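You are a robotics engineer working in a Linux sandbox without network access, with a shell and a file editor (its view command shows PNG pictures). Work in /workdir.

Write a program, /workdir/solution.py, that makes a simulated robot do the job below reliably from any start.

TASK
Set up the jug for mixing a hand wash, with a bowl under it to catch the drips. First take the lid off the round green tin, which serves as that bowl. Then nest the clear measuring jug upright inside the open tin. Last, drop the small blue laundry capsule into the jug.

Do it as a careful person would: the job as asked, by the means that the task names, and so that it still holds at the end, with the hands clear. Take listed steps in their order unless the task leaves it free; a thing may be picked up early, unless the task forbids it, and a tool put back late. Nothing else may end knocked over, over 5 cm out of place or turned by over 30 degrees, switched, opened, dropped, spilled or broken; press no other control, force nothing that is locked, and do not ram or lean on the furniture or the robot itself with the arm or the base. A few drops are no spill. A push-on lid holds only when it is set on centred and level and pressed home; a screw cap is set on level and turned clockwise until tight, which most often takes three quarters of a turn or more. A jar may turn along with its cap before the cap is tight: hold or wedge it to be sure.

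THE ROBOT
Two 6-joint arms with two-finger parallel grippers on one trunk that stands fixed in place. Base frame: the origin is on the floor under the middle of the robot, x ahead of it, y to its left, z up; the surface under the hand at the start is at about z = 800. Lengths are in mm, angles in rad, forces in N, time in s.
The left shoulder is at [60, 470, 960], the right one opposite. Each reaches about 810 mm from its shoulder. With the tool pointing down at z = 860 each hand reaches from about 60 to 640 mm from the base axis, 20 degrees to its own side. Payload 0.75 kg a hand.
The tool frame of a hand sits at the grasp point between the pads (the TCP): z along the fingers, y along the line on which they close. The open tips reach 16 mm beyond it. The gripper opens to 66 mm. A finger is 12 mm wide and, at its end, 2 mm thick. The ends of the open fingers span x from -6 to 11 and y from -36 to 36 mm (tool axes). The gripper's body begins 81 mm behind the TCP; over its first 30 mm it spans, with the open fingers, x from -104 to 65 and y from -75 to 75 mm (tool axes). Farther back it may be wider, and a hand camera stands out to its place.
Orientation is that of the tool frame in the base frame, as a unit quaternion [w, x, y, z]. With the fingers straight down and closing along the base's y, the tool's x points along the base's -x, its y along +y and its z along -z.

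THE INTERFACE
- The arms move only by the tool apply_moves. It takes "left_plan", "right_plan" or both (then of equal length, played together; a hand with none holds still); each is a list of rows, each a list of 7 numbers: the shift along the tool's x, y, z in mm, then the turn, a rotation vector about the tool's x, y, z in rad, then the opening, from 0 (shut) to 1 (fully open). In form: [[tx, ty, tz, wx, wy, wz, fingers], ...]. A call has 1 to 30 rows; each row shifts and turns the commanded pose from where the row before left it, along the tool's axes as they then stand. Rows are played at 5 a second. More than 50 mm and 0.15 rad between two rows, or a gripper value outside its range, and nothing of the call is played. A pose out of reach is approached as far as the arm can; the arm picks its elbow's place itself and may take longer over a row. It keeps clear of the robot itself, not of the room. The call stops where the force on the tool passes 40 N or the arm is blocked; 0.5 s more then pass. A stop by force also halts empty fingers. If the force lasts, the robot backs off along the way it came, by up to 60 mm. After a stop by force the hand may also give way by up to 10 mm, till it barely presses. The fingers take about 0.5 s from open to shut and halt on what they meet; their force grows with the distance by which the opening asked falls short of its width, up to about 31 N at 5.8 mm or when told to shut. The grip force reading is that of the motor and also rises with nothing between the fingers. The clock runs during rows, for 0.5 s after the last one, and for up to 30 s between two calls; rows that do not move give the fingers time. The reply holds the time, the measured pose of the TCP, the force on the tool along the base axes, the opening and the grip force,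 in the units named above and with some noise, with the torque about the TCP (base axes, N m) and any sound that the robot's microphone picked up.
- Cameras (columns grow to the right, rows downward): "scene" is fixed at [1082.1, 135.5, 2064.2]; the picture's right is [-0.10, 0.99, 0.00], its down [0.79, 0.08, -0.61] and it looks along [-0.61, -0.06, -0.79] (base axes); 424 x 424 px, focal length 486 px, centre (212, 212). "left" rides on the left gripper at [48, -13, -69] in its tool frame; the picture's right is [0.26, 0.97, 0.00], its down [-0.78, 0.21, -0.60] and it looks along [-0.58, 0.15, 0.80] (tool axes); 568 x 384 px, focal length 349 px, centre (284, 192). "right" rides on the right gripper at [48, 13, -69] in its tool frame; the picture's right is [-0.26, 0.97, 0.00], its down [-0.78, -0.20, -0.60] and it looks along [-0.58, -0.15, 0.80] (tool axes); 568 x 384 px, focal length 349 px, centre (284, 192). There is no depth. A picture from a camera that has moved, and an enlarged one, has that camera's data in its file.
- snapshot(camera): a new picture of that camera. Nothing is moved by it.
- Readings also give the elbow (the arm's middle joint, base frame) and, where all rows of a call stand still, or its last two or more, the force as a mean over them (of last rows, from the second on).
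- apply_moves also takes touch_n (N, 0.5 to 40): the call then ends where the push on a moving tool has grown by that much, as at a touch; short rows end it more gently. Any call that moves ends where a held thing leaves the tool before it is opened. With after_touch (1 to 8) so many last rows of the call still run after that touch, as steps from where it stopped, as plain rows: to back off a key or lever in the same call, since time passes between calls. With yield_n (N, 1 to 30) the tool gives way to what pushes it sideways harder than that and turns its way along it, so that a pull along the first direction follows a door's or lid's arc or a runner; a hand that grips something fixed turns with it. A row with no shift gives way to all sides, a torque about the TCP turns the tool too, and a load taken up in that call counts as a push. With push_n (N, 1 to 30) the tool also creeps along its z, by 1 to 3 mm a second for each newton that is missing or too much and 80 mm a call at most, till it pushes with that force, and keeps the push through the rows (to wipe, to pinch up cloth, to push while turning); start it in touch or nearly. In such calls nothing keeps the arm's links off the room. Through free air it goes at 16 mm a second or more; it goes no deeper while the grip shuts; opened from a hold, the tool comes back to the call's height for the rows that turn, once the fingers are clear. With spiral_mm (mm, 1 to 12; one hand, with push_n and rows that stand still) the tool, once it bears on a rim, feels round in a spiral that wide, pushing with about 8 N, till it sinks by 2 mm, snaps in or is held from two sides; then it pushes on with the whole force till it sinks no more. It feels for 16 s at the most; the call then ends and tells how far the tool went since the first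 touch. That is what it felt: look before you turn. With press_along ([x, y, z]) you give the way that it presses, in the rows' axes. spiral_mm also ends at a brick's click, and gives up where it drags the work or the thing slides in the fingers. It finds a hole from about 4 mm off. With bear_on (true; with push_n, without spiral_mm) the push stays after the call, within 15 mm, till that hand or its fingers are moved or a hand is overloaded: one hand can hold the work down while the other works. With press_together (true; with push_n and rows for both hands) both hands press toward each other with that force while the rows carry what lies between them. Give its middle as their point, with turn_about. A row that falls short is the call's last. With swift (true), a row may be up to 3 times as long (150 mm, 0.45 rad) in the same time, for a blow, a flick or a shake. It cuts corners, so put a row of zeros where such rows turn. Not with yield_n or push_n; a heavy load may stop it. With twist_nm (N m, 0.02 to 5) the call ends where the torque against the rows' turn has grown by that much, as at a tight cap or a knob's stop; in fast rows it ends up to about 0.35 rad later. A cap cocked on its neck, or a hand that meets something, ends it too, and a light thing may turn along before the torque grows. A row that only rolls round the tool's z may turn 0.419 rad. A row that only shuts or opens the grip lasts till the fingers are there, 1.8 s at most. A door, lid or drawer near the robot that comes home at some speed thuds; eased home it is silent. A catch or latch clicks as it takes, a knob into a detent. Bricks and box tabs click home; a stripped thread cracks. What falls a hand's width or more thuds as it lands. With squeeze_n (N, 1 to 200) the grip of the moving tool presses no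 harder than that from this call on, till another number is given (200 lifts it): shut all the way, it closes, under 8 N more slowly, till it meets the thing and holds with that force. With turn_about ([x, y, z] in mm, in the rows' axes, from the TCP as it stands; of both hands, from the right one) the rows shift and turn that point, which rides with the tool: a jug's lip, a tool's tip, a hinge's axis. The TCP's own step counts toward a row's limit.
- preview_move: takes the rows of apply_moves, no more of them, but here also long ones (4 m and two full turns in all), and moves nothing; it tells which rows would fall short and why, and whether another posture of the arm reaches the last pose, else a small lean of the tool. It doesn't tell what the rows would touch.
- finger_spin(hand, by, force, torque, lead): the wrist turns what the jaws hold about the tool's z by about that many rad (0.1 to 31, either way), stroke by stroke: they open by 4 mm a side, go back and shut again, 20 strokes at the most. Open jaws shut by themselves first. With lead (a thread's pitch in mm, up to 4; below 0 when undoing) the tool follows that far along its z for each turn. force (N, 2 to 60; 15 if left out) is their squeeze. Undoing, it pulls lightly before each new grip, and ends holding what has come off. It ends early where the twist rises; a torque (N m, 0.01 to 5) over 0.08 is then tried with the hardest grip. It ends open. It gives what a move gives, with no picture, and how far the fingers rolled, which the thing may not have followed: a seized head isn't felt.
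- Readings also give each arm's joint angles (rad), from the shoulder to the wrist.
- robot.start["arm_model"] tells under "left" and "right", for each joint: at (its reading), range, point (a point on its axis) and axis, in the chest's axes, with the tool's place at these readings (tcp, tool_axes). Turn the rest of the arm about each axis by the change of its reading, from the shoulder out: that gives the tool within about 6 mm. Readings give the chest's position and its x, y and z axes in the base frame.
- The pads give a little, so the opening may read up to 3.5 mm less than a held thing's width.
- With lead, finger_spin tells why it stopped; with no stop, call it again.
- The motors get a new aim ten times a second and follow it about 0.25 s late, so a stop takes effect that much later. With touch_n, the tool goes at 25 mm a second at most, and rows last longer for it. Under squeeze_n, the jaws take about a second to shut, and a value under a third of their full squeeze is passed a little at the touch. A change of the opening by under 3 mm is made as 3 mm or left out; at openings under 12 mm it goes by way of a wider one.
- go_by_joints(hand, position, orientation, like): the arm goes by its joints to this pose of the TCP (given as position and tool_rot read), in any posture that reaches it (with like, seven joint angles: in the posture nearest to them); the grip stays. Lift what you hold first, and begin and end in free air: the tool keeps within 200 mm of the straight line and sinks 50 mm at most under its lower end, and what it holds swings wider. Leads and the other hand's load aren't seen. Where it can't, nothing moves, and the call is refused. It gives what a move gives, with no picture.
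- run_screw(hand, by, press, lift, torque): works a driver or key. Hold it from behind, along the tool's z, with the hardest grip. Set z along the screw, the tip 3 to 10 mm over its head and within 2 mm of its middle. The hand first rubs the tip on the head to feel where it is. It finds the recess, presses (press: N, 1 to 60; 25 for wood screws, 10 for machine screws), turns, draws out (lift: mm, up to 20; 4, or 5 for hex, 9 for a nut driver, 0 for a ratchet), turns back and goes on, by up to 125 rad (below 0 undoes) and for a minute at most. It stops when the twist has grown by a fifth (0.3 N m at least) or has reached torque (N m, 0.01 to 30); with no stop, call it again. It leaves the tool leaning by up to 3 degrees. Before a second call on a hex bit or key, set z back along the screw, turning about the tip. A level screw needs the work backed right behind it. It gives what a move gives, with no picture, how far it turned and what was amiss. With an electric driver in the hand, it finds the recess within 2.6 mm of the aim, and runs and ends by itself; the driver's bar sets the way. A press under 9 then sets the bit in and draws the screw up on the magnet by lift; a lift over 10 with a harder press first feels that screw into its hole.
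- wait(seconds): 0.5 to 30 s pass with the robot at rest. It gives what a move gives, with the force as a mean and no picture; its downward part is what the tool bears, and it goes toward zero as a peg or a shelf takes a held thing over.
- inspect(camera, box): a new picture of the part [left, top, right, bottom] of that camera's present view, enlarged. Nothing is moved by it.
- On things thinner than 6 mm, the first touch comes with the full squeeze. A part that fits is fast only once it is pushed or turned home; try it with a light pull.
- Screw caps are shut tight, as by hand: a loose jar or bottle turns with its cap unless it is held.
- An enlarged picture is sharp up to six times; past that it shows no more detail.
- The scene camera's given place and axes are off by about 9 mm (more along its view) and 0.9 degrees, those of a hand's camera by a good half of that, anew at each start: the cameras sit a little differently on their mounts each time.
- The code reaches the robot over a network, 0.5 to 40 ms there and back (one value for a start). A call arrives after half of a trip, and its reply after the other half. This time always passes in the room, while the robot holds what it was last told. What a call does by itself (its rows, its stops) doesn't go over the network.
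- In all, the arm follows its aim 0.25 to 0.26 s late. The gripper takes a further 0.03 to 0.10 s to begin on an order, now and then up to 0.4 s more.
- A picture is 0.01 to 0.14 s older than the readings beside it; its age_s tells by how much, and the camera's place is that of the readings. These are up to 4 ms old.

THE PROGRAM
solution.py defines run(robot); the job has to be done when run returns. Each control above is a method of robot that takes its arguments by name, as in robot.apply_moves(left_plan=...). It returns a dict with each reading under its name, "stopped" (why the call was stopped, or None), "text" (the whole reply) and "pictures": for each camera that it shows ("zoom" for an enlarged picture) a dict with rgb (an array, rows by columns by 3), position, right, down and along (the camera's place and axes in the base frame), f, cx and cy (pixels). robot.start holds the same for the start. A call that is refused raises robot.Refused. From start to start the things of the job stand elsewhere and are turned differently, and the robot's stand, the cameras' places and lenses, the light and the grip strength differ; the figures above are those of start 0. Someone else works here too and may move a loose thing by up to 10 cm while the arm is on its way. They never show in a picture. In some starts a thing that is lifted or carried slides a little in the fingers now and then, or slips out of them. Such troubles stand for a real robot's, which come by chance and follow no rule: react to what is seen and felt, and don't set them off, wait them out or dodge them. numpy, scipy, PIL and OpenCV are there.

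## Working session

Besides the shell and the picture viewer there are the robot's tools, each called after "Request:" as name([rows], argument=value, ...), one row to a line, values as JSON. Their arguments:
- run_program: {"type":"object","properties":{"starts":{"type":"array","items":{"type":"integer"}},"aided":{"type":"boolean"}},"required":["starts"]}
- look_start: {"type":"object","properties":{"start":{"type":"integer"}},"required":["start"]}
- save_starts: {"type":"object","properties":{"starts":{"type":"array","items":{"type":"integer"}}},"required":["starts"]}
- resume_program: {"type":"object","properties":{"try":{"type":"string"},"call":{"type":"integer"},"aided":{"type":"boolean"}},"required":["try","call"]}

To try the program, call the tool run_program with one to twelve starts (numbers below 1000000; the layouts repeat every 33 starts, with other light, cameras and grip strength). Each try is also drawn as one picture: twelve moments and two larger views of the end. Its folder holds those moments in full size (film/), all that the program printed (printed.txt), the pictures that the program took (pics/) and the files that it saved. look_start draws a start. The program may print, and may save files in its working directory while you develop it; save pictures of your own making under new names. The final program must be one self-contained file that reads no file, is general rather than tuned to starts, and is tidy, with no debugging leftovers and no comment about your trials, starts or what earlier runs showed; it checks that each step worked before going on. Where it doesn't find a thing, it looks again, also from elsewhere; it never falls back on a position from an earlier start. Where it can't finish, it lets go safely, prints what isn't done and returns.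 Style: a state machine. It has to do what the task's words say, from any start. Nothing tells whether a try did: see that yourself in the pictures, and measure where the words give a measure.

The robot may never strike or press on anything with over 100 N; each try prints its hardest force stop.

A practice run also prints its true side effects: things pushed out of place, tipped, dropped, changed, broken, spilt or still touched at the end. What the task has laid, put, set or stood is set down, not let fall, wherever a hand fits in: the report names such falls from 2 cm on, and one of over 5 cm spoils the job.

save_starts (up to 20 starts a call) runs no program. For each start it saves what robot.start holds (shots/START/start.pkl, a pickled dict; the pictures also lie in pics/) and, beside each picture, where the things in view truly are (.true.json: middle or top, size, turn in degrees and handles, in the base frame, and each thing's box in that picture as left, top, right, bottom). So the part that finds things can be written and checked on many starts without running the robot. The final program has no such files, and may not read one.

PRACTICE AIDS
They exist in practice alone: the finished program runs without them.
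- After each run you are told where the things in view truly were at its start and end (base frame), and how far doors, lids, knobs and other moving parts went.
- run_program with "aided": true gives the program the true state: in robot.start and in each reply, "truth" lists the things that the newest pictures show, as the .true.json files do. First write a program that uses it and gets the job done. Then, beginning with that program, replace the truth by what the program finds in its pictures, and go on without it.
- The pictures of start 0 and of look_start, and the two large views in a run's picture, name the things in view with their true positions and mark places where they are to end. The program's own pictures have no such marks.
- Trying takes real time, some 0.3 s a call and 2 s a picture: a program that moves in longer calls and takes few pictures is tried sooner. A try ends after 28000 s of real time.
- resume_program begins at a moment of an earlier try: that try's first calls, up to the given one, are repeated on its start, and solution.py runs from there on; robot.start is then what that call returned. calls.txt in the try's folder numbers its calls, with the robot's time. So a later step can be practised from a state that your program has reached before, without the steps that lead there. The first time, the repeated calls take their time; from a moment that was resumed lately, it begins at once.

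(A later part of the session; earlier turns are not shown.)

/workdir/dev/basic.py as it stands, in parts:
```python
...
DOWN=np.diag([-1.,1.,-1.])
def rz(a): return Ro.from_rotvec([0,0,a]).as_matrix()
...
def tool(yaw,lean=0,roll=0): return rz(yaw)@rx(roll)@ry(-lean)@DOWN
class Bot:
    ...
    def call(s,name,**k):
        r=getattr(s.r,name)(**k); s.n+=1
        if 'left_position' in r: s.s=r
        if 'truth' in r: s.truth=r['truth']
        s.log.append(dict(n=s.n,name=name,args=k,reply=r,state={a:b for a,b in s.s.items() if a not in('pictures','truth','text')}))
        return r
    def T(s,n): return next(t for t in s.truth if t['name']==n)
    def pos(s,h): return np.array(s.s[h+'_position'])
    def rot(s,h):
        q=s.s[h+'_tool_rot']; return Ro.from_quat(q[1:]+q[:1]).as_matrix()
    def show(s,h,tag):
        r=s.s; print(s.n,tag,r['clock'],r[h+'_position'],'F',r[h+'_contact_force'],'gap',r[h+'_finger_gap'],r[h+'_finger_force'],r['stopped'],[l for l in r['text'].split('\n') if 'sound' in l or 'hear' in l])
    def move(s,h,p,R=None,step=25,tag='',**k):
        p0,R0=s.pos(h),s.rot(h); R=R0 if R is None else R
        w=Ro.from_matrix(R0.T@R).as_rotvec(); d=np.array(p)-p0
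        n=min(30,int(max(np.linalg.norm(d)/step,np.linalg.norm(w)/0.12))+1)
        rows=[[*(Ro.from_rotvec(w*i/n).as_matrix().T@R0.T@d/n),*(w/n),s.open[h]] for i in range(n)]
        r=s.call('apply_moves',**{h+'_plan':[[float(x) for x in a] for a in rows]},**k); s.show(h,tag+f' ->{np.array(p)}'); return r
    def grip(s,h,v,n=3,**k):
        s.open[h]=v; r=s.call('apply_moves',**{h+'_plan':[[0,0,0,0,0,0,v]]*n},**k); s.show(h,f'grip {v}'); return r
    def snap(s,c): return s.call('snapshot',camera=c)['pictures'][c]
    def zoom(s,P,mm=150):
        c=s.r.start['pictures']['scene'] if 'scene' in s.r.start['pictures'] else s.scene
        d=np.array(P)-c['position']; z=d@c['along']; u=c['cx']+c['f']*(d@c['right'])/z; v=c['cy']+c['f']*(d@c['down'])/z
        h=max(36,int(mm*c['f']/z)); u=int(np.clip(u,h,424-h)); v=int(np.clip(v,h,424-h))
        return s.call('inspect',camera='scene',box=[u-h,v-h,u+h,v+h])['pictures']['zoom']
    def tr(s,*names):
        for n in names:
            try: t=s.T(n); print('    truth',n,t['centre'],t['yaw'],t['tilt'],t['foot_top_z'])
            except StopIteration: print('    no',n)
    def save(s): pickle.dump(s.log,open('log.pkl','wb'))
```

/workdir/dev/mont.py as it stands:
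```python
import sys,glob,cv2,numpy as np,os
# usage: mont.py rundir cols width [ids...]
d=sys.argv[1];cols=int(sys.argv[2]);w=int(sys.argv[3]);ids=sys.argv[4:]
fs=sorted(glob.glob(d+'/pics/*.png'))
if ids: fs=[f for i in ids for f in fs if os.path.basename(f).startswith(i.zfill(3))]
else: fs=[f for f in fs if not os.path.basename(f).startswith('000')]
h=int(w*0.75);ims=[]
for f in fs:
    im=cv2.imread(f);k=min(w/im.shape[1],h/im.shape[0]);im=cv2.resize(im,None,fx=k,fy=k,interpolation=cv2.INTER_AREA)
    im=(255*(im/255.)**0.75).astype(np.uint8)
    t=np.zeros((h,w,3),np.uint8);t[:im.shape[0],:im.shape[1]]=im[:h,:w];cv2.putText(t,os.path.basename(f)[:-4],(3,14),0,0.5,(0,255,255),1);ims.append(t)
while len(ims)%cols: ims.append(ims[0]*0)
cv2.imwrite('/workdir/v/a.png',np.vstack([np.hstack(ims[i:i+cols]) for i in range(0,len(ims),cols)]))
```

Request:
run_program(starts=[0], aided=true)

```text
start 0: the program ran to its end; ended at 16 s after 23 calls; force stops 0; side effects: none; picture: runs/004_start0/film.png
truly, at the start (base frame, mm): mending tin middle [370.0, -344.0, 830.0], turned -90.0 degrees; measuring jug middle [317.0, -125.0, 872.0], turned 135.0 degrees; laundry capsule middle [485.0, -98.0, 809.0], turned 50.0 degrees; lid middle [370.0, -344.0, 863.0], turned -90.0 degrees; reflector strip middle [570.0, 460.0, 800.0], its own corners [[563.0, 531.0, 800.0], [553.0, 391.0, 800.0], [577.0, 389.0, 800.0], [587.0, 529.0, 800.0]], 100% lying open; chevron reflector middle [554.0, -430.0, 800.0], its own corners [[527.0, -392.0, 800.0], [527.0, -468.0, 800.0], [590.0, -430.0, 800.0], [590.0, -430.0, 800.0]], 100% lying open
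truly, at the end (base frame, mm): mending tin middle [370.0, -344.0, 830.0], turned -90.0 degrees; measuring jug middle [317.0, -125.0, 872.0], turned 135.0 degrees; laundry capsule middle [485.0, -98.0, 809.0], turned 50.0 degrees; lid middle [370.0, -344.0, 863.0], turned -90.0 degrees; chevron reflector middle [554.0, -430.0, 800.0], its own corners [[527.0, -392.0, 800.0], [527.0, -468.0, 800.0], [590.0, -430.0, 800.0], [590.0, -430.0, 800.0]], 100% lying open; thread spool middle [470.0, 56.0, 821.0], turned -90.0 degrees; reflector strip middle [570.0, 460.0, 800.0], its own corners [[563.0, 531.0, 800.0], [553.0, 391.0, 800.0], [577.0, 389.0, 800.0], [587.0, 529.0, 800.0]], 100% lying open
1  ->[ 360. -344.  965.] 2.1 [358.9, -343.2, 970.0] F [0.2, 2.0, 7.4] gap 65.9 0.1 None []
2  ->[ 360. -344.  965.] 2.9 [360.9, -344.0, 965.1] F [1.2, 2.3, 7.2] gap 65.9 0.0 None []
4  ->[ 370. -344.  915.] 4.0 [370.8, -344.5, 915.6] F [1.4, 1.6, 6.7] gap 65.9 0.2 None []
5  ->[ 370. -344.  915.] 4.7 [370.9, -344.4, 913.5] F [4.6, 1.8, 6.3] gap 65.9 0.0 None []
7 grip 0 6.3 [370.7, -344.5, 913.1] F [-1.1, -0.5, 4.9] gap 0.0 23.8 None []
10 grip 0.6 7.6 [370.5, -344.5, 912.8] F [-5.7, -1.6, 1.0] gap 40.0 0.0 None []
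12  ->[ 370. -344.  865.] 8.7 [367.9, -345.6, 910.1] F [-7.5, -3.6, -4.8] gap 40.0 0.0 stopped in row 2 (right hand): the force on the tool changed by as much as was asked; the commanded pose now lies on the row's line, as far along as the tool got []
15  ->[ 367.9 -345.6  913.1] 9.4 [368.2, -345.5, 910.3] F [12.0, 4.3, -1.4] gap 40.0 0.1 None []
16 grip 0 10.8 [368.5, -345.3, 910.1] F [11.7, 4.3, -1.3] gap 0.0 25.0 None []
    truth lid [370.0, -344.0, 863.0] -90.0 0 [846.0, 880.0]
    truth mending tin [370.0, -344.0, 830.0] -90.0 0 [800.0, 860.0]
18  ->[ 368.5 -345.3  922.1] 12.1 [366.0, -346.2, 916.7] F [-0.9, -0.6, -11.4] gap 0.0 24.0 None []
    truth lid [370.0, -344.0, 863.0] -90.0 0 [846.0, 880.0]
    truth mending tin [370.0, -344.0, 830.0] -90.0 0 [800.0, 860.0]
19  ->[ 366.  -346.2  928.7] 13.4 [366.3, -345.0, 928.5] F [-0.9, -0.2, -11.2] gap 0.0 23.8 None []
    truth lid [370.0, -344.0, 863.0] -90.0 0 [846.0, 880.0]
    truth mending tin [370.0, -344.0, 830.0] -90.0 0 [800.0, 860.0]
20  ->[ 366.3 -345.   940.5] 14.7 [365.2, -345.6, 941.7] F [0.6, 1.0, -10.9] gap 0.0 24.4 None []
    truth lid [370.0, -344.0, 863.0] -90.0 0 [846.0, 880.0]
    truth mending tin [370.0, -344.0, 830.0] -90.0 0 [800.0, 860.0]
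    truth lid [370.0, -344.0, 863.0] -90.0 0 [846.0, 880.0]
    truth mending tin [370.0, -344.0, 830.0] -90.0 0 [800.0, 860.0]
22  ->[ 365.2 -345.6  981.7] 16.5 [365.9, -345.2, 981.0] F [0.2, 1.4, -9.9] gap 0.0 23.8 None []
    truth lid [370.0, -344.0, 863.0] -90.0 0 [846.0, 880.0]
    truth mending tin [370.0, -344.0, 830.0] -90.0 0 [800.0, 860.0]
```

```bash
cd /workdir && python3 - <<'EOF'
import re
s=open('dev/basic.py').read()
s=s.replace("DOWN=","_f=open('out.txt','w') if __import__('os').getcwd().startswith('/workdir/runs') else None\n_p=print\ndef print(*a): _p(*a,file=_f,flush=True)\nDOWN=",1)
s=s.replace("r['stopped'],[l","(r['stopped'] or '')[:90],[l")
open('dev/basic.py','w').write(s)
EOF
cat > solution.py <<'EOF'
import sys; sys.path.insert(0,'/workdir/dev')
from basic import *
def run(robot):
    b=Bot(robot); h='right'
    try:
        k=np.array(b.T('lid')['handles'][0])
        R=tool(0.3)
        b.open[h]=0.6
        b.move(h,k+[0,0,60],R); b.move(h,k+[0,0,30],R); b.snap(h)
        for i in range(14):
            r=b.call('apply_moves',right_plan=[[0,0,3,0,0,0,0.6]]); b.show(h,'step')
            if r['right_contact_force'][2]>20: break
        b.snap(h); b.zoom(k+[0,0,30],100)
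        for i in range(3):
            r=b.call('apply_moves',right_plan=[[0,0,-3,0,0,0,0.6]]); b.show(h,'step')
        b.grip(h,0); b.snap(h); b.tr('lid','mending tin')
        for i in range(3):
            b.move(h,b.pos(h)+[0,0,12],R,step=4); b.tr('lid','mending tin')
        b.zoom(k+[0,0,30]); b.tr('lid','mending tin')
        b.move(h,b.pos(h)+[0,0,40],R,step=8); b.zoom(k+[0,0,30]); b.tr('lid','mending tin'); b.snap(h)
    finally: b.save()
EOF
```

```text
(no output)
```

Request:
run_program(starts=[0], aided=true)

```text
start 0: the program ran to its end; ended at 20 s after 27 calls; force stops 0; side effects: mending tin/cap is still touched; picture: runs/005_start0/film.png
truly, at the start (base frame, mm): mending tin middle [370.0, -344.0, 830.0], turned -90.0 degrees; measuring jug middle [317.0, -125.0, 872.0], turned 135.0 degrees; laundry capsule middle [485.0, -98.0, 809.0], turned 50.0 degrees; lid middle [370.0, -344.0, 863.0], turned -90.0 degrees; reflector strip middle [570.0, 460.0, 800.0], its own corners [[563.0, 531.0, 800.0], [553.0, 391.0, 800.0], [577.0, 389.0, 800.0], [587.0, 529.0, 800.0]], 100% lying open; chevron reflector middle [554.0, -430.0, 800.0], its own corners [[527.0, -392.0, 800.0], [527.0, -468.0, 800.0], [590.0, -430.0, 800.0], [590.0, -430.0, 800.0]], 100% lying open
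truly, at the end (base frame, mm): mending tin middle [366.0, -347.0, 830.0], turned -90.0 degrees; measuring jug middle [317.0, -125.0, 872.0], turned 135.0 degrees; laundry capsule middle [485.0, -98.0, 809.0], turned 50.0 degrees; lid middle [365.0, -346.0, 926.0], turned -89.0 degrees; chevron reflector middle [554.0, -430.0, 800.0], its own corners [[527.0, -392.0, 800.0], [527.0, -468.0, 800.0], [590.0, -430.0, 800.0], [590.0, -430.0, 800.0]], 100% lying open; thread spool middle [470.0, 56.0, 821.0], turned -90.0 degrees; reflector strip middle [570.0, 460.0, 800.0], its own corners [[563.0, 531.0, 800.0], [553.0, 391.0, 800.0], [577.0, 389.0, 800.0], [587.0, 529.0, 800.0]], 100% lying open
truly, parts that move: dial turns from 0 (shut) to 355 (open) degrees: 0 at the start, 0 to 0 on the way, 0 at the end
```

```bash
cd /workdir && d=$(ls -d runs/* | tail -1) && cat $d/out.txt && python3 dev/mont.py $d 3 420
```

```text
1  ->[ 370. -344.  935.] 2.5 [369.9, -342.9, 939.2] F [0.1, 2.0, 7.1] gap 40.0 0.1  []
2  ->[ 370. -344.  905.] 3.5 [370.5, -344.7, 905.7] F [1.9, 2.5, 5.7] gap 40.0 0.0  []
4 step 4.2 [371.0, -344.8, 902.4] F [1.6, 0.9, 7.1] gap 40.0 0.1  []
5 step 4.9 [372.0, -344.3, 899.8] F [2.0, 1.5, 6.9] gap 40.0 0.1  []
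6 step 5.6 [371.8, -344.3, 897.3] F [1.9, 1.6, 7.3] gap 40.0 0.1  []
7 step 6.3 [372.1, -344.2, 894.5] F [2.6, 1.1, 8.1] gap 40.0 0.0  []
8 step 7.0 [371.9, -344.6, 891.1] F [2.2, 2.1, 7.8] gap 40.0 0.0  []
9 step 7.8 [371.8, -344.5, 888.2] F [2.0, 1.1, 7.9] gap 40.0 0.1  []
10 step 8.5 [372.1, -344.3, 884.3] F [2.2, 0.0, 7.3] gap 40.0 0.1  []
11 step 9.2 [371.6, -344.5, 881.8] F [2.6, 2.1, 7.7] gap 40.0 0.0  []
12 step 9.9 [372.2, -344.6, 880.7] F [2.4, 1.5, 15.3] gap 40.0 0.7  []
13 step 10.6 [372.7, -344.5, 880.6] F [0.7, 0.5, 20.7] gap 40.0 0.1  []
16 step 11.4 [372.7, -344.5, 880.6] F [0.6, -0.8, 13.7] gap 40.0 0.1  []
17 step 12.1 [372.6, -344.5, 880.7] F [-4.7, -1.6, 6.4] gap 39.7 0.2  []
18 step 12.8 [371.3, -344.7, 880.8] F [-4.7, -1.5, 0.0] gap 40.0 0.0  []
19 grip 0 14.2 [370.6, -345.6, 880.9] F [-7.6, -2.8, 1.1] gap 18.9 31.2  ['heard: pop']
    truth lid [370.0, -346.0, 864.0] -90.0 1 [845.0, 883.0]
    truth mending tin [370.0, -346.0, 830.0] -90.0 0 [800.0, 860.0]
21  ->[ 370.6 -345.6  892.9] 15.5 [366.9, -346.9, 883.1] F [-1.0, -0.6, -10.2] gap 18.9 31.5  []
    truth lid [366.0, -347.0, 866.0] -90.0 2 [846.0, 886.0]
    truth mending tin [366.0, -347.0, 830.0] -90.0 0 [800.0, 860.0]
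22  ->[ 366.9 -346.9  895.1] 16.8 [367.7, -345.9, 894.8] F [9.8, 3.6, -5.8] gap 18.9 30.7  []
    truth lid [367.0, -346.0, 878.0] -90.0 1 [859.0, 896.0]
    truth mending tin [366.0, -347.0, 830.0] -90.0 0 [800.0, 860.0]
23  ->[ 367.7 -345.9  906.8] 18.1 [365.6, -346.9, 905.1] F [-0.3, -0.3, -12.6] gap 18.9 31.4  []
    truth lid [365.0, -347.0, 888.0] -90.0 1 [869.0, 907.0]
    truth mending tin [366.0, -347.0, 830.0] -90.0 0 [800.0, 860.0]
    truth lid [365.0, -347.0, 888.0] -90.0 1 [869.0, 907.0]
    truth mending tin [366.0, -347.0, 830.0] -90.0 0 [800.0, 860.0]
25  ->[ 365.6 -346.9  945.1] 19.9 [366.2, -346.6, 943.7] F [1.3, -0.5, -11.2] gap 18.9 31.0  []
    truth lid [365.0, -346.0, 926.0] -89.0 1 [907.0, 946.0]
    truth mending tin [366.0, -347.0, 830.0] -90.0 0 [800.0, 860.0]
```

View /workdir/v/a.png

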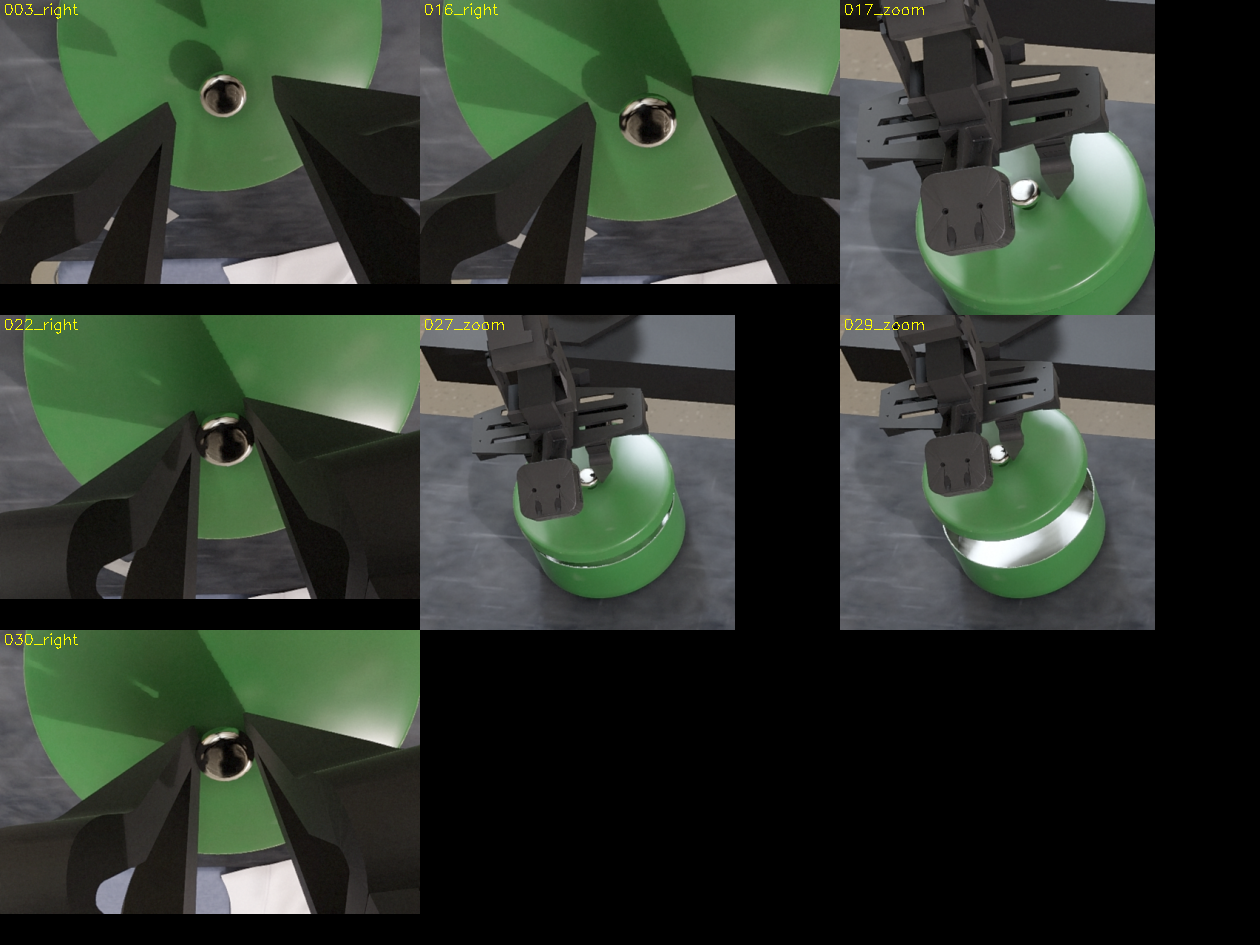

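```bash
cd /workdir && cat > solution.py <<'EOF'
import sys; sys.path.insert(0,'/workdir/dev')
from basic import *
SH={'left':np.array([60,470,960.]),'right':np.array([60,-470,960.])}
Z=np.array([0,0,1.])
def wrap(a): return (a+np.pi)%(2*np.pi)-np.pi
def reach(h,p,R): return np.linalg.norm(p-200*R[:,2]-SH[h])
def az(h,p): return np.arctan2(p[1]-SH[h][1],p[0]-SH[h][0])
def u(a): return np.array([np.cos(a),np.sin(a),0])
def touch(b,h,R,n=14,step=3,th=6):
    f=[]
    for i in range(n):
        d=b.rot(h).T@[0,0,-step]
        r=b.call('apply_moves',**{h+'_plan':[[*map(float,d),0,0,0,b.open[h]]]})
        f.append((r[h+'_position'][2],r[h+'_contact_force'][2]))
        if f[-1][1]>min(x[1] for x in f)+th or r['stopped']: break
    print('   touch',f); b.show(h,'touched')
def park(b,h):
    p=b.pos(h); 
    if p[2]<1080: b.move(h,p+[0,0,1100-p[2]]-60*u(az(h,p)),step=40)
    b.move(h,[280,SH[h][1]*1.05,1160],tool(0),step=40)
def best_lean(h,p):
    for l in np.radians([0,5,10,15,20,25,30,35,40]):
        if reach(h,p,tool(az(h,p),l))<570: break
    return tool(az(h,p),l)
def jug(b):
    t=b.T('measuring jug'); y=np.radians(t['yaw']); c=np.array(t['centre'])-14*u(y); c[2]=t['foot_top_z'][0]; return c,y
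def run(robot):
    b=Bot(robot); ALL=('lid','mending tin','measuring jug','laundry capsule')
    try:
        park(b,'left'); park(b,'right'); b.snap('scene')
        k=np.array(b.T('mending tin')['centre'])+[0,0,48]
        b.zoom(k-30*Z,110); b.zoom(jug(b)[0]+70*Z,130); b.zoom(b.T('laundry capsule')['centre'],60)
        h='left' if k[1]>0 else 'right'
        R=best_lean(h,k+60*Z)
        b.move(h,k+110*Z-60*u(az(h,k)),R); b.snap(h)
        k=np.array(b.T('mending tin')['centre'])+[0,0,48]
        b.open[h]=0.6
        b.move(h,k+45*Z,R); b.snap(h); k=np.array(b.T('mending tin')['centre'])+[0,0,48]
        b.move(h,k+30*Z,R);b.move(h,k+12*Z,R); b.snap(h)
        touch(b,h,R); b.move(h,b.pos(h)+4*Z)
        b.grip(h,0); b.snap(h); b.tr('lid','mending tin')
        b.move(h,b.pos(h)+50*Z,step=6); b.snap(h); b.zoom(k,150); b.tr('lid','mending tin')
        if b.T('mending tin')['centre'][2]>840: return
        obs=[(np.array(t['centre'][:2]),max(t.get('size',[100])[:2])/2) for t in b.truth if t['name']!='lid']
        c=[(reach(h,np.array([x,y,830]),DOWN)+np.hypot(x-k[0],y-k[1]),x,y) for x in k[0]+np.arange(-20,60,20) for y in np.arange(-540,540,20) if all(np.hypot(x-o[0],y-o[1])>r+110 for o,r in obs)]
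        _,x,y=min(c); q=np.array([x,y,832.]); R=rz(az(h,q)-az(h,k))@R
        b.move(h,q+95*Z,R,step=15); b.move(h,q+14*Z,R,step=12); b.snap(h); touch(b,h,R); b.tr('lid')
        b.grip(h,0.7); b.move(h,b.pos(h)+60*Z,step=15); b.snap(h); b.tr('lid'); b.open[h]=1.; park(b,h); b.snap('scene'); b.zoom(k-40*Z,110)
        # jug
        j,y=jug(b); t=np.array(b.T('mending tin')['centre']); t[2]=802
        c=[]
        for h in SH:
            for ga in np.radians([40,60,80,100,120,-40,-60,-80,-100,-120]):
                for s in (1,-1):
                    for lean in np.radians([0,10,20,30,40,-10,-20]):
                        def pose(c0,yaw): 
                            a=yaw+ga; return c0+58*u(a)+134*Z, tool(a-s*np.pi/2,lean,-s*0.1), a-s*np.pi/2
                        p,R,ty=pose(j,y)
                        r0=reach(h,p+85*Z,R); w0=wrap(ty-az(h,p))
                        if r0>598 or abs(w0)>1.9: continue
                        for dy in np.radians(np.arange(-150,151,15)):
                            p1,R1,ty1=pose(t,y+dy); r1=reach(h,p1+85*Z,R1); w1=w0+dy-(az(h,p1)-az(h,p))
                            if r1>598 or abs(w1)>1.9: continue
                            c.append((max(r0-540,0)+max(r1-540,0)+60*abs(lean)+8*abs(dy)+5*abs(w0)+5*abs(w1)+3*abs(ga),h,ga,s,lean,dy,r0,r1))
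        _,h,ga,s,lean,dy,r0,r1=min(c); print('plan',h,np.degrees([ga,lean,dy]),s,r0,r1)
        p,R,_=pose(j,y)
        b.move(h,p+130*Z+50*R[:,0]*[1,1,0],R,step=40); b.snap(h)
        j,y=jug(b); p,R,_=pose(j,y); b.open[h]=0.7
        b.move(h,p+50*Z,R); b.snap(h); j,y=jug(b); p,R,_=pose(j,y); b.move(h,p+40*Z,R)
        b.move(h,p,R,step=8); b.snap(h); b.tr('measuring jug'); b.grip(h,0); b.snap(h); b.tr('measuring jug')
        b.move(h,p+90*Z,R,step=10); b.snap(h); b.tr('measuring jug')
        p1,R1,_=pose(t,y+dy)
        b.move(h,p1+90*Z,R1,step=15); b.snap(h); t[:2]=b.T('mending tin')['centre'][:2]; p1,R1,_=pose(t,y+dy); b.move(h,p1+85*Z,R1,step=15); b.snap(h); b.zoom(t+100*Z,170); b.tr('measuring jug','mending tin')
        b.move(h,p1+16*Z,R1,step=8); b.snap(h); b.tr('measuring jug','mending tin'); touch(b,h,R1); b.tr('measuring jug','mending tin')
        b.move(h,b.pos(h)+3*Z); b.grip(h,0.5); b.tr('measuring jug'); b.move(h,b.pos(h)+70*Z,step=10); b.snap(h); b.open[h]=1.; park(b,h); b.snap('scene'); b.zoom(t+70*Z,130); b.tr(*ALL)
        # capsule
        ct=b.T('laundry capsule'); c0=np.array(ct['centre']); j,y=jug(b)
        h='left' if c0[1]+0.3*j[1]>0 else 'right'
        c=[]
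        for i in range(4):
            yaw=np.radians(ct['yaw'])+i*np.pi/2
            for lean in np.radians([0,10,20,30,40]):
                R=tool(yaw,lean); c.append((max(reach(h,c0+40*Z,R)-560,0)+60*lean+20*abs(wrap(yaw-az(h,c0))),yaw,lean))
        _,yaw,lean=min(c); R=tool(yaw,lean); print('plan',h,np.degrees([yaw,lean]))
        b.move(h,c0+220*Z-60*u(az(h,c0)),R,step=40); b.snap(h); c0=np.array(b.T('laundry capsule')['centre'])
        b.move(h,c0+60*Z,R); b.snap(h); c0=np.array(b.T('laundry capsule')['centre']); b.move(h,c0+40*Z,R); b.move(h,c0+20*Z,R,step=8); b.snap(h); touch(b,h,R); b.move(h,b.pos(h)+7*Z)
        b.grip(h,0,n=6,squeeze_n=8); b.snap(h); b.tr('laundry capsule')
        R2=best_lean(h,j+200*Z)
        b.move(h,c0+200*Z-20*u(az(h,c0)),R,step=20); b.snap(h); b.tr('laundry capsule')
        b.move(h,j+195*Z,R2,step=15); b.move(h,j+185*Z,R2); b.snap(h); b.tr('laundry capsule')
        b.move(h,j+115*Z,R2,step=8); b.snap(h); b.zoom(j+120*Z,150); b.tr('laundry capsule','measuring jug')
        b.grip(h,0.8); b.snap(h); b.move(h,j+200*Z,R2,step=10); b.snap(h); park(b,h); b.zoom(t+70*Z,130); b.tr(*ALL)
    finally: b.save()
EOF
```

```text
(no output)
```

Request:
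run_program(starts=[0], aided=true)

```text
start 0: the program ran to its end; ended at 90 s after 100 calls; force stops 0; side effects: none; picture: runs/006_start0/film.png
truly, at the start (base frame, mm): mending tin middle [370.0, -344.0, 830.0], turned -90.0 degrees; measuring jug middle [317.0, -125.0, 872.0], turned 135.0 degrees; laundry capsule middle [485.0, -98.0, 809.0], turned 50.0 degrees; lid middle [370.0, -344.0, 863.0], turned -90.0 degrees; reflector strip middle [570.0, 460.0, 800.0], its own corners [[563.0, 531.0, 800.0], [553.0, 391.0, 800.0], [577.0, 389.0, 800.0], [587.0, 529.0, 800.0]], 100% lying open; chevron reflector middle [554.0, -430.0, 800.0], its own corners [[527.0, -392.0, 800.0], [527.0, -468.0, 800.0], [590.0, -430.0, 800.0], [590.0, -430.0, 800.0]], 100% lying open
truly, at the end (base frame, mm): mending tin middle [367.0, -346.0, 830.0], turned -90.0 degrees; measuring jug middle [363.0, -342.0, 876.0], turned 113.0 degrees; laundry capsule middle [361.0, -357.0, 817.0], turned 20.0 degrees; lid middle [347.0, -548.0, 817.0], turned -127.0 degrees
```

```bash
cd /workdir && d=$(ls -d runs/* | tail -1) && tail -n +12 $d/out.txt | cut -c1-190; ls $d/pics/*.png | xargs -n1 basename | tr '\n' ' '
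```

```text
    truth mending tin [371.0, -344.0, 830.0] -90.0 0 [800.0, 860.0]
22  ->[ 374.  -342.5  930.3] 15.2 [369.5, -344.3, 915.4] F [-1.0, -0.2, -11.9] gap 18.9 31.3  ['heard: pop']
    truth lid [365.0, -345.0, 898.0] -89.0 2 [878.0, 918.0]
    truth mending tin [365.0, -346.0, 830.0] -89.0 0 [800.0, 860.0]
25  ->[ 350. -540.  927.] 18.6 [350.4, -535.5, 927.5] F [2.0, 0.8, -5.9] gap 18.9 30.9  []
26  ->[ 350. -540.  846.] 20.5 [354.7, -543.1, 857.8] F [1.9, -2.2, 6.4] gap 18.9 31.1  []
   touch [(854.6, 6.6), (850.8, 6.6), (848.4, 7.0), (844.9, 7.0), (842.0, 6.9), (839.3, 7.2), (836.8, 10.3), (835.9, 16.9)]
35 touched 26.3 [355.8, -543.6, 835.9] F [1.3, -1.5, 16.9] gap 18.9 31.5  []
    truth lid [354.0, -541.0, 818.0] -126.0 1 [800.0, 836.0]
36 grip 0.7 27.6 [356.7, -542.7, 835.3] F [1.0, 0.2, 15.0] gap 45.8 0.1  []
37  ->[ 356.7 -542.7  895.3] 29.1 [349.8, -541.3, 880.5] F [-0.5, 0.4, -10.7] gap 45.8 0.1  []
    truth lid [347.0, -548.0, 817.0] -127.0 0 [800.0, 834.0]
39  ->[ 291.5 -527.  1100. ] 30.9 [292.6, -526.4, 1099.7] F [2.2, -1.3, -8.2] gap 65.9 0.0  []
40  ->[ 280.  -493.5 1160. ] 32.0 [278.9, -495.3, 1160.2] F [1.0, -0.3, -9.4] gap 65.9 0.1  []
plan right [40.  0.  0.] 1 468.2573397973689 369.3057805633066
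43  ->[ 264.8 -179.7 1064. ] 35.2 [260.5, -184.9, 1067.0] F [-6.5, -11.5, -5.9] gap 65.9 0.0  []
45  ->[ 269.1 -129.8  984. ] 36.5 [270.6, -124.4, 989.3] F [1.2, 1.6, 7.0] gap 45.8 0.1  []
47  ->[ 269.1 -129.8  974. ] 37.3 [268.1, -126.7, 973.5] F [0.0, 2.3, 6.2] gap 45.8 0.1  []
48  ->[ 269.1 -129.8  934. ] 38.8 [269.6, -130.6, 934.6] F [0.3, 2.4, 6.0] gap 45.8 0.0  []
    truth measuring jug [317.0, -125.0, 872.0] 135.0 0 [800.0, 945.0]
50 grip 0 40.1 [271.2, -131.2, 934.1] F [0.7, 1.0, 8.6] gap 3.2 30.8  []
    truth measuring jug [321.0, -136.0, 874.0] 121.0 1 [799.0, 948.0]
52  ->[ 269.1 -129.8 1024. ] 42.5 [269.6, -130.1, 1002.7] F [0.7, -0.5, -11.4] gap 2.9 30.9  []
    truth measuring jug [315.0, -137.0, 928.0] 120.0 3 [852.0, 1003.0]
54  ->[ 307.2 -340.9 1026. ] 46.1 [310.1, -339.6, 1029.9] F [11.1, 7.8, 1.9] gap 2.6 30.9  []
56  ->[ 307.2 -340.9 1021. ] 46.9 [306.9, -342.2, 1022.2] F [12.3, 6.0, 4.3] gap 2.6 30.9  []
    truth measuring jug [354.0, -344.0, 943.0] 118.0 1 [869.0, 1017.0]
    truth mending tin [365.0, -346.0, 830.0] -89.0 0 [800.0, 860.0]
59  ->[ 307.2 -340.9  952. ] 49.2 [306.5, -341.6, 958.0] F [1.5, -0.9, 6.1] gap 2.6 30.9  []
    truth measuring jug [355.0, -344.0, 880.0] 118.0 1 [806.0, 954.0]
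    truth mending tin [365.0, -346.0, 830.0] -89.0 0 [800.0, 860.0]
   touch [(955.0, 8.5), (954.8, 16.4)]
62 touched 50.7 [307.5, -341.0, 954.8] F [1.1, 0.8, 16.4] gap 2.6 31.0  []
    truth measuring jug [357.0, -343.0, 877.0] 118.0 1 [803.0, 951.0]
    truth mending tin [365.0, -346.0, 830.0] -89.0 0 [800.0, 860.0]
63  ->[ 307.5 -341.   957.8] 51.4 [307.6, -341.0, 954.8] F [-2.0, -1.3, 6.7] gap 2.6 31.6  []
64 grip 0.5 52.7 [307.6, -341.4, 954.6] F [-1.8, -3.6, 3.0] gap 33.3 0.2  []
    truth measuring jug [363.0, -342.0, 876.0] 113.0 0 [804.0, 949.0]
65  ->[ 307.6 -341.4 1024.6] 54.6 [307.2, -342.1, 1012.5] F [0.9, -0.3, -9.3] gap 33.3 0.0  []
67  ->[ 253.9 -369.7 1100. ] 55.8 [256.3, -369.7, 1099.6] F [1.0, 1.7, -9.3] gap 65.9 0.1  []
68  ->[ 280.  -493.5 1160. ] 58.9 [274.0, -495.4, 1165.1] F [-9.1, 2.2, -13.3] gap 65.9 0.0  []
    truth lid [347.0, -548.0, 817.0] -127.0 0 [800.0, 834.0]
    truth mending tin [367.0, -346.0, 830.0] -90.0 0 [800.0, 860.0]
    truth measuring jug [363.0, -342.0, 876.0] 113.0 0 [804.0, 949.0]
    truth laundry capsule [485.0, -98.0, 809.0] 50.0 0 [800.0, 819.0]
plan right [50. 10.]
71  ->[ 439.9 -137.5 1029. ] 61.6 [442.5, -143.4, 1028.3] F [-15.9, -14.0, -6.3] gap 65.9 0.1  []
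73  ->[485. -98. 869.] 63.6 [487.3, -98.3, 869.9] F [-17.1, -15.1, 0.0] gap 65.9 0.0  []
75  ->[485. -98. 849.] 64.3 [488.0, -94.4, 855.4] F [4.9, 3.4, 5.6] gap 65.9 0.1  []
76  ->[485. -98. 829.] 65.7 [485.4, -95.7, 827.4] F [4.4, 3.0, 5.9] gap 65.9 0.1  []
   touch [(824.3, 5.5), (821.2, 5.2), (817.6, 7.0), (817.5, 10.1), (817.3, 15.4)]
82 touched 69.3 [485.4, -95.3, 817.3] F [2.1, 1.6, 15.4] gap 65.9 0.0  []
83  ->[485.4 -95.3 824.3] 70.0 [485.3, -95.3, 817.3] F [2.2, 1.9, 8.3] gap 65.6 0.2  []
84 grip 0 74.1 [484.4, -95.6, 816.9] F [-11.3, -10.5, 4.5] gap 31.0 6.0  []
    truth laundry capsule [486.0, -99.0, 810.0] 49.0 0 [800.0, 819.0]
86  ->[ 470.  -111.2 1009. ] 76.6 [469.6, -109.4, 980.4] F [-0.8, 0.1, -8.2] gap 31.0 5.9  []
    truth laundry capsule [469.0, -113.0, 974.0] 51.0 2 [963.0, 984.0]
88  ->[ 368.5 -354.9  999. ] 80.8 [370.4, -353.1, 1007.2] F [15.8, 6.7, 2.0] gap 31.0 5.9  []
89  ->[ 368.5 -354.9  989. ] 81.5 [366.3, -358.1, 995.4] F [9.1, 1.5, 5.5] gap 31.0 5.5  []
    truth laundry capsule [364.0, -358.0, 987.0] 20.0 9 [974.0, 1000.0]
91  ->[ 368.5 -354.9  919. ] 84.0 [368.1, -354.6, 923.6] F [3.0, -0.8, 7.5] gap 31.0 5.3  []
    truth laundry capsule [366.0, -355.0, 915.0] 20.0 9 [903.0, 928.0]
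    truth measuring jug [363.0, -342.0, 876.0] 113.0 0 [804.0, 949.0]
94 grip 0.8 85.4 [367.7, -354.8, 922.1] F [-0.1, -1.5, 6.9] gap 52.8 0.0  []
96  ->[ 368.5 -354.9 1004. ] 87.7 [368.4, -354.7, 989.4] F [0.0, 0.9, -10.6] gap 52.8 0.1  []
98  ->[ 312.2 -375.7 1100. ] 89.1 [313.8, -375.6, 1100.6] F [-0.5, 1.2, -9.2] gap 52.8 0.0  []
99  ->[ 280.  -493.5 1160. ] 90.4 [277.1, -494.3, 1160.4] F [0.7, 0.7, -8.8] gap 52.8 0.1  []
    truth lid [347.0, -548.0, 817.0] -127.0 0 [800.0, 834.0]
    truth mending tin [367.0, -346.0, 830.0] -90.0 0 [800.0, 860.0]
    truth measuring jug [363.0, -342.0, 876.0] 113.0 0 [804.0, 949.0]
    truth laundry capsule [361.0, -357.0, 817.0] 20.0 0 [808.0, 827.0]
000_left.png 000_right.png 000_scene.png 003_scene.png 004_zoom.png 005_zoom.png 006_zoom.png 008_right.png 010_right.png 014_right.png 023_right.png 025_right.png 026_zoom.png 030_right.png 042_right.png 046_scene.png 047_zoom.png 049_right.png 051_right.png 055_right.png 057_right.png 060_right.png 062_right.png 064_right.png 065_zoom.png 068_right.png 075_right.png 078_scene.png 079_zoom.png 081_right.png 083_right.png 087_right.png 096_right.png 099_right.png 102_right.png 105_right.png 106_zoom.png 108_right.png 110_right.png 114_zoom.png 
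```

```bash
cd /workdir && python3 dev/mont.py runs/006_start0 4 330 46 47 49 51 55 57 62 64 65 68 75 79 83 96 102 105 106 108 110 114
```

```text
(no output)
```

View /workdir/v/a.png

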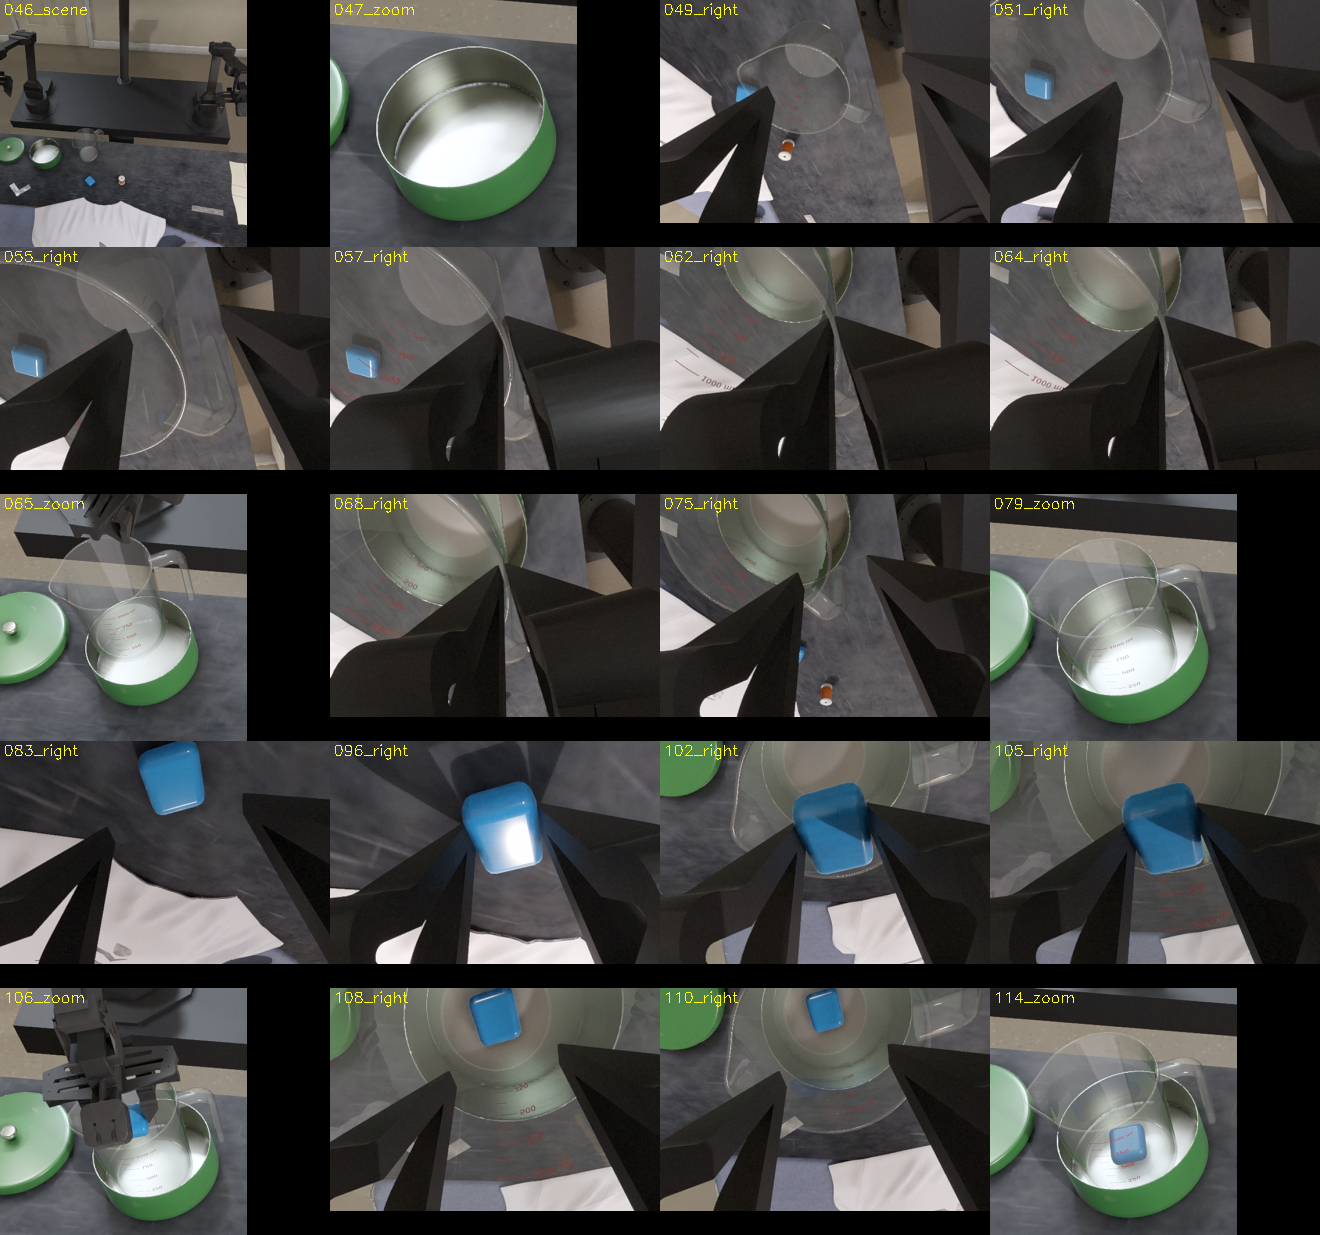

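Request:
run_program(starts=[1,5,13,14,16,24,26,28], aided=true)

```text
start 1: the program ran to its end; ended at 110 s after 116 calls; force stops 1, the hardest at 40 N; side effects: none; picture: runs/007_start1/film.png
truly, at the start (base frame, mm): mending tin middle [448.0, -130.0, 830.0], turned -90.0 degrees; measuring jug middle [305.0, 120.0, 872.0], turned -154.0 degrees; laundry capsule middle [458.0, -9.0, 809.0], turned 27.0 degrees; lid middle [448.0, -130.0, 863.0], turned -90.0 degrees
truly, at the end (base frame, mm): mending tin middle [443.0, -127.0, 830.0], turned -90.0 degrees; measuring jug middle [428.0, -128.0, 876.0], turned -142.0 degrees; laundry capsule middle [458.0, -9.0, 809.0], turned 27.0 degrees; lid middle [428.0, -528.0, 817.0], turned -144.0 degrees; reflector strip middle [520.0, 510.0, 800.0], its own corners [[513.0, 581.0, 800.0], [503.0, 441.0, 800.0], [527.0, 439.0, 800.0], [537.0, 579.0, 800.0]], 100% lying open; dial middle [520.0, -690.0, 848.0], turned to 0.0 degrees (shut 0.0, open 355.0); lint roller middle [260.0, -750.0, 826.0], turned -78.0 degrees; ruler middle [360.0, -750.0, 801.0], turned -94.0 degrees; pencil middle [420.0, -730.0, 804.0], turned -81.0 degrees; chevron reflector middle [504.0, -380.0, 800.0], its own corners [[477.0, -342.0, 800.0], [477.0, -418.0, 800.0], [540.0, -380.0, 800.0], [540.0, -380.0, 800.0]], 100% lying open
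truly, parts that move: dial turns from 0 (shut) to 355 (open) degrees: 0 at the start, 0 to 0 on the way, 0 at the end

start 5: the program ran to its end; ended at 108 s after 112 calls; force stops 0; side effects: mending tin was pushed out of place; measuring jug is still touched; picture: runs/007_start5/film.png
truly, at the start (base frame, mm): mending tin middle [370.0, 41.0, 830.0], turned -90.0 degrees; measuring jug middle [313.0, 424.0, 872.0], turned -177.0 degrees; laundry capsule middle [440.0, 161.0, 809.0], turned 46.0 degrees; thread spool middle [470.0, 441.0, 821.0], turned -90.0 degrees; lint roller middle [310.0, -700.0, 826.0], turned -78.0 degrees; ruler middle [410.0, -700.0, 801.0], turned -94.0 degrees; reflector strip middle [570.0, 560.0, 800.0], its own corners [[563.0, 631.0, 800.0], [553.0, 491.0, 800.0], [577.0, 489.0, 800.0], [587.0, 629.0, 800.0]], 100% lying open; pencil middle [470.0, -680.0, 804.0], turned -81.0 degrees; dial middle [570.0, -640.0, 848.0], turned to 0.0 degrees (shut 0.0, open 355.0)
truly, at the end (base frame, mm): mending tin middle [385.0, -18.0, 830.0], turned -91.0 degrees; measuring jug middle [281.0, 487.0, 1150.0], turned -124.0 degrees; laundry capsule middle [281.0, 494.0, 1089.0], turned 93.0 degrees; thread spool middle [470.0, 441.0, 821.0], turned -90.0 degrees; lint roller middle [310.0, -700.0, 826.0], turned -78.0 degrees; ruler middle [410.0, -700.0, 801.0], turned -94.0 degrees; pencil middle [470.0, -680.0, 804.0], turned -81.0 degrees
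truly, parts that move: dial turns from 0 (shut) to 355 (open) degrees: 0 at the start, 0 to 0 on the way, 0 at the end

start 13: the program ran to its end; ended at 98 s after 107 calls; force stops 0; side effects: none; picture: runs/007_start13/film.png
truly, at the start (base frame, mm): mending tin middle [370.0, -276.0, 830.0], turned -90.0 degrees; measuring jug middle [326.0, 0.0, 872.0], turned 8.0 degrees; laundry capsule middle [525.0, -136.0, 809.0], turned -3.0 degrees; lid middle [370.0, -276.0, 863.0], turned -90.0 degrees
truly, at the end (base frame, mm): mending tin middle [365.0, -280.0, 830.0], turned -89.0 degrees; measuring jug middle [385.0, -271.0, 876.0], turned 5.0 degrees; laundry capsule middle [364.0, -292.0, 817.0], turned 85.0 degrees; lid middle [348.0, -482.0, 817.0], turned -124.0 degrees; lint roller middle [310.0, -700.0, 826.0], turned -78.0 degrees; ruler middle [410.0, -700.0, 801.0], turned -94.0 degrees; pencil middle [470.0, -680.0, 804.0], turned -81.0 degrees
truly, parts that move: dial turns from 0 (shut) to 355 (open) degrees: 0 at the start, 0 to 0 on the way, 0 at the end

start 14: the program ran to its end; ended at 109 s after 111 calls; force stops 0; side effects: none; picture: runs/007_start14/film.png
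truly, at the start (base frame, mm): mending tin middle [370.0, -204.0, 830.0], turned -90.0 degrees; measuring jug middle [311.0, 135.0, 872.0], turned -162.0 degrees; laundry capsule middle [525.0, -140.0, 809.0], turned 6.0 degrees; lid middle [370.0, -204.0, 863.0], turned -90.0 degrees; thread spool middle [470.0, 196.0, 821.0], turned -90.0 degrees
truly, at the end (base frame, mm): mending tin middle [368.0, -211.0, 830.0], turned -90.0 degrees; measuring jug middle [330.0, 60.0, 872.0], turned -161.0 degrees; laundry capsule middle [344.0, 77.0, 813.0], turned 76.0 degrees; lid middle [346.0, -392.0, 817.0], turned -115.0 degrees; lint roller middle [310.0, -700.0, 826.0], turned -78.0 degrees; ruler middle [410.0, -700.0, 801.0], turned -94.0 degrees; pencil middle [470.0, -680.0, 804.0], turned -81.0 degrees
truly, parts that move: dial turns from 0 (shut) to 355 (open) degrees: 0 at the start, 0 to 0 on the way, 0 at the end

start 16: the program ran to its end; ended at 112 s after 115 calls; force stops 0; side effects: none; picture: runs/007_start16/film.png
truly, at the start (base frame, mm): mending tin middle [422.0, -130.0, 830.0], turned -90.0 degrees; measuring jug middle [352.0, 215.0, 872.0], turned -113.0 degrees; laundry capsule middle [530.0, 8.0, 809.0], turned 160.0 degrees; lid middle [422.0, -130.0, 863.0], turned -90.0 degrees; thread spool middle [522.0, 270.0, 821.0], turned -90.0 degrees
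truly, at the end (base frame, mm): mending tin middle [419.0, -132.0, 830.0], turned -89.0 degrees; measuring jug middle [429.0, 277.0, 872.0], turned -107.0 degrees; laundry capsule middle [432.0, 274.0, 822.0], turned 11.0 degrees; lid middle [398.0, -314.0, 817.0], turned -107.0 degrees; lint roller middle [310.0, -750.0, 826.0], turned -78.0 degrees

start 24: the program ran to its end; ended at 102 s after 110 calls; force stops 0; side effects: none; picture: runs/007_start24/film.png
truly, at the start (base frame, mm): mending tin middle [420.0, -248.0, 830.0], turned -90.0 degrees; measuring jug middle [376.0, 47.0, 872.0], turned 128.0 degrees; laundry capsule middle [569.0, -213.0, 809.0], turned -73.0 degrees; lid middle [420.0, -248.0, 863.0], turned -90.0 degrees; reflector strip middle [620.0, 460.0, 800.0], its own corners [[613.0, 531.0, 800.0], [603.0, 391.0, 800.0], [628.0, 389.0, 800.0], [638.0, 529.0, 800.0]], 100% lying open; pressing cloth middle [513.0, 699.0, 801.0], its own corners [[346.0, 816.0, 801.0], [350.0, 592.0, 801.0], [670.0, 591.0, 801.0], [666.0, 815.0, 801.0]], 100% lying open
truly, at the end (base frame, mm): mending tin middle [415.0, -249.0, 830.0], turned -90.0 degrees; measuring jug middle [395.0, -8.0, 872.0], turned 125.0 degrees; laundry capsule middle [409.0, -12.0, 813.0], turned -40.0 degrees; lid middle [405.0, -431.0, 817.0], turned -115.0 degrees

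start 26: the program ran to its end; ended at 102 s after 106 calls; force stops 1, the hardest at 44 N; side effects: none; picture: runs/007_start26/film.png
truly, at the start (base frame, mm): mending tin middle [420.0, -43.0, 830.0], turned -90.0 degrees; measuring jug middle [354.0, 191.0, 872.0], turned 84.0 degrees; laundry capsule middle [592.0, -40.0, 809.0], turned 174.0 degrees; lid middle [420.0, -43.0, 863.0], turned -90.0 degrees
truly, at the end (base frame, mm): mending tin middle [373.0, -62.0, 830.0], turned -94.0 degrees; measuring jug middle [389.0, -32.0, 883.0], turned 76.0 degrees; laundry capsule middle [592.0, -40.0, 809.0], turned 174.0 degrees; lint roller middle [360.0, -500.0, 826.0], turned -78.0 degrees; ruler middle [460.0, -500.0, 801.0], turned -94.0 degrees; linen spray bottle trigger middle [620.0, -629.0, 980.0], turned to -0.0 degrees (shut 0.0, open 20.0); pencil middle [520.0, -480.0, 804.0], turned -81.0 degrees; linen spray bottle middle [610.0, -600.0, 912.0], turned 110.0 degrees; thread spool middle [520.0, 357.0, 821.0], turned -90.0 degrees; lid middle [394.0, -237.0, 817.0], turned -105.0 degrees
truly, parts that move: dial turns from 0 (shut) to 355 (open) degrees: 0 at the start, 0 to 0 on the way, 0 at the end; linen spray bottle trigger turns from 0 (shut) to 20 (open) degrees: -0 at the start, -0 to -0 on the way, -0 at the end

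start 28: the program crashed; ended at 72 s after 76 calls; force stops 0; side effects: none; picture: runs/007_start28/film.png
truly, at the start (base frame, mm): mending tin middle [370.0, -84.0, 830.0], turned -90.0 degrees; measuring jug middle [364.0, 247.0, 872.0], turned 78.0 degrees; laundry capsule middle [495.0, 103.0, 809.0], turned 77.0 degrees; lid middle [370.0, -84.0, 863.0], turned -90.0 degrees; thread spool middle [470.0, 316.0, 821.0], turned -90.0 degrees
truly, at the end (base frame, mm): mending tin middle [373.0, -90.0, 830.0], turned -90.0 degrees; measuring jug middle [386.0, -81.0, 876.0], turned 89.0 degrees; lid middle [357.0, -281.0, 817.0], turned -108.0 degrees; thread spool middle [470.0, 316.0, 821.0], turned -90.0 degrees
Traceback (most recent call last):
  File "solution.py", line 77, in run
    ct=b.T('laundry capsule'); c0=np.array(ct['centre']); j,y=jug(b)
  File "/workdir/dev/basic.py", line 22, in T
    def T(s,n): return next(t for t in s.truth if t['name']==n)
                       ~~~~^^^^^^^^^^^^^^^^^^^^^^^^^^^^^^^^^^^^
StopIteration
```

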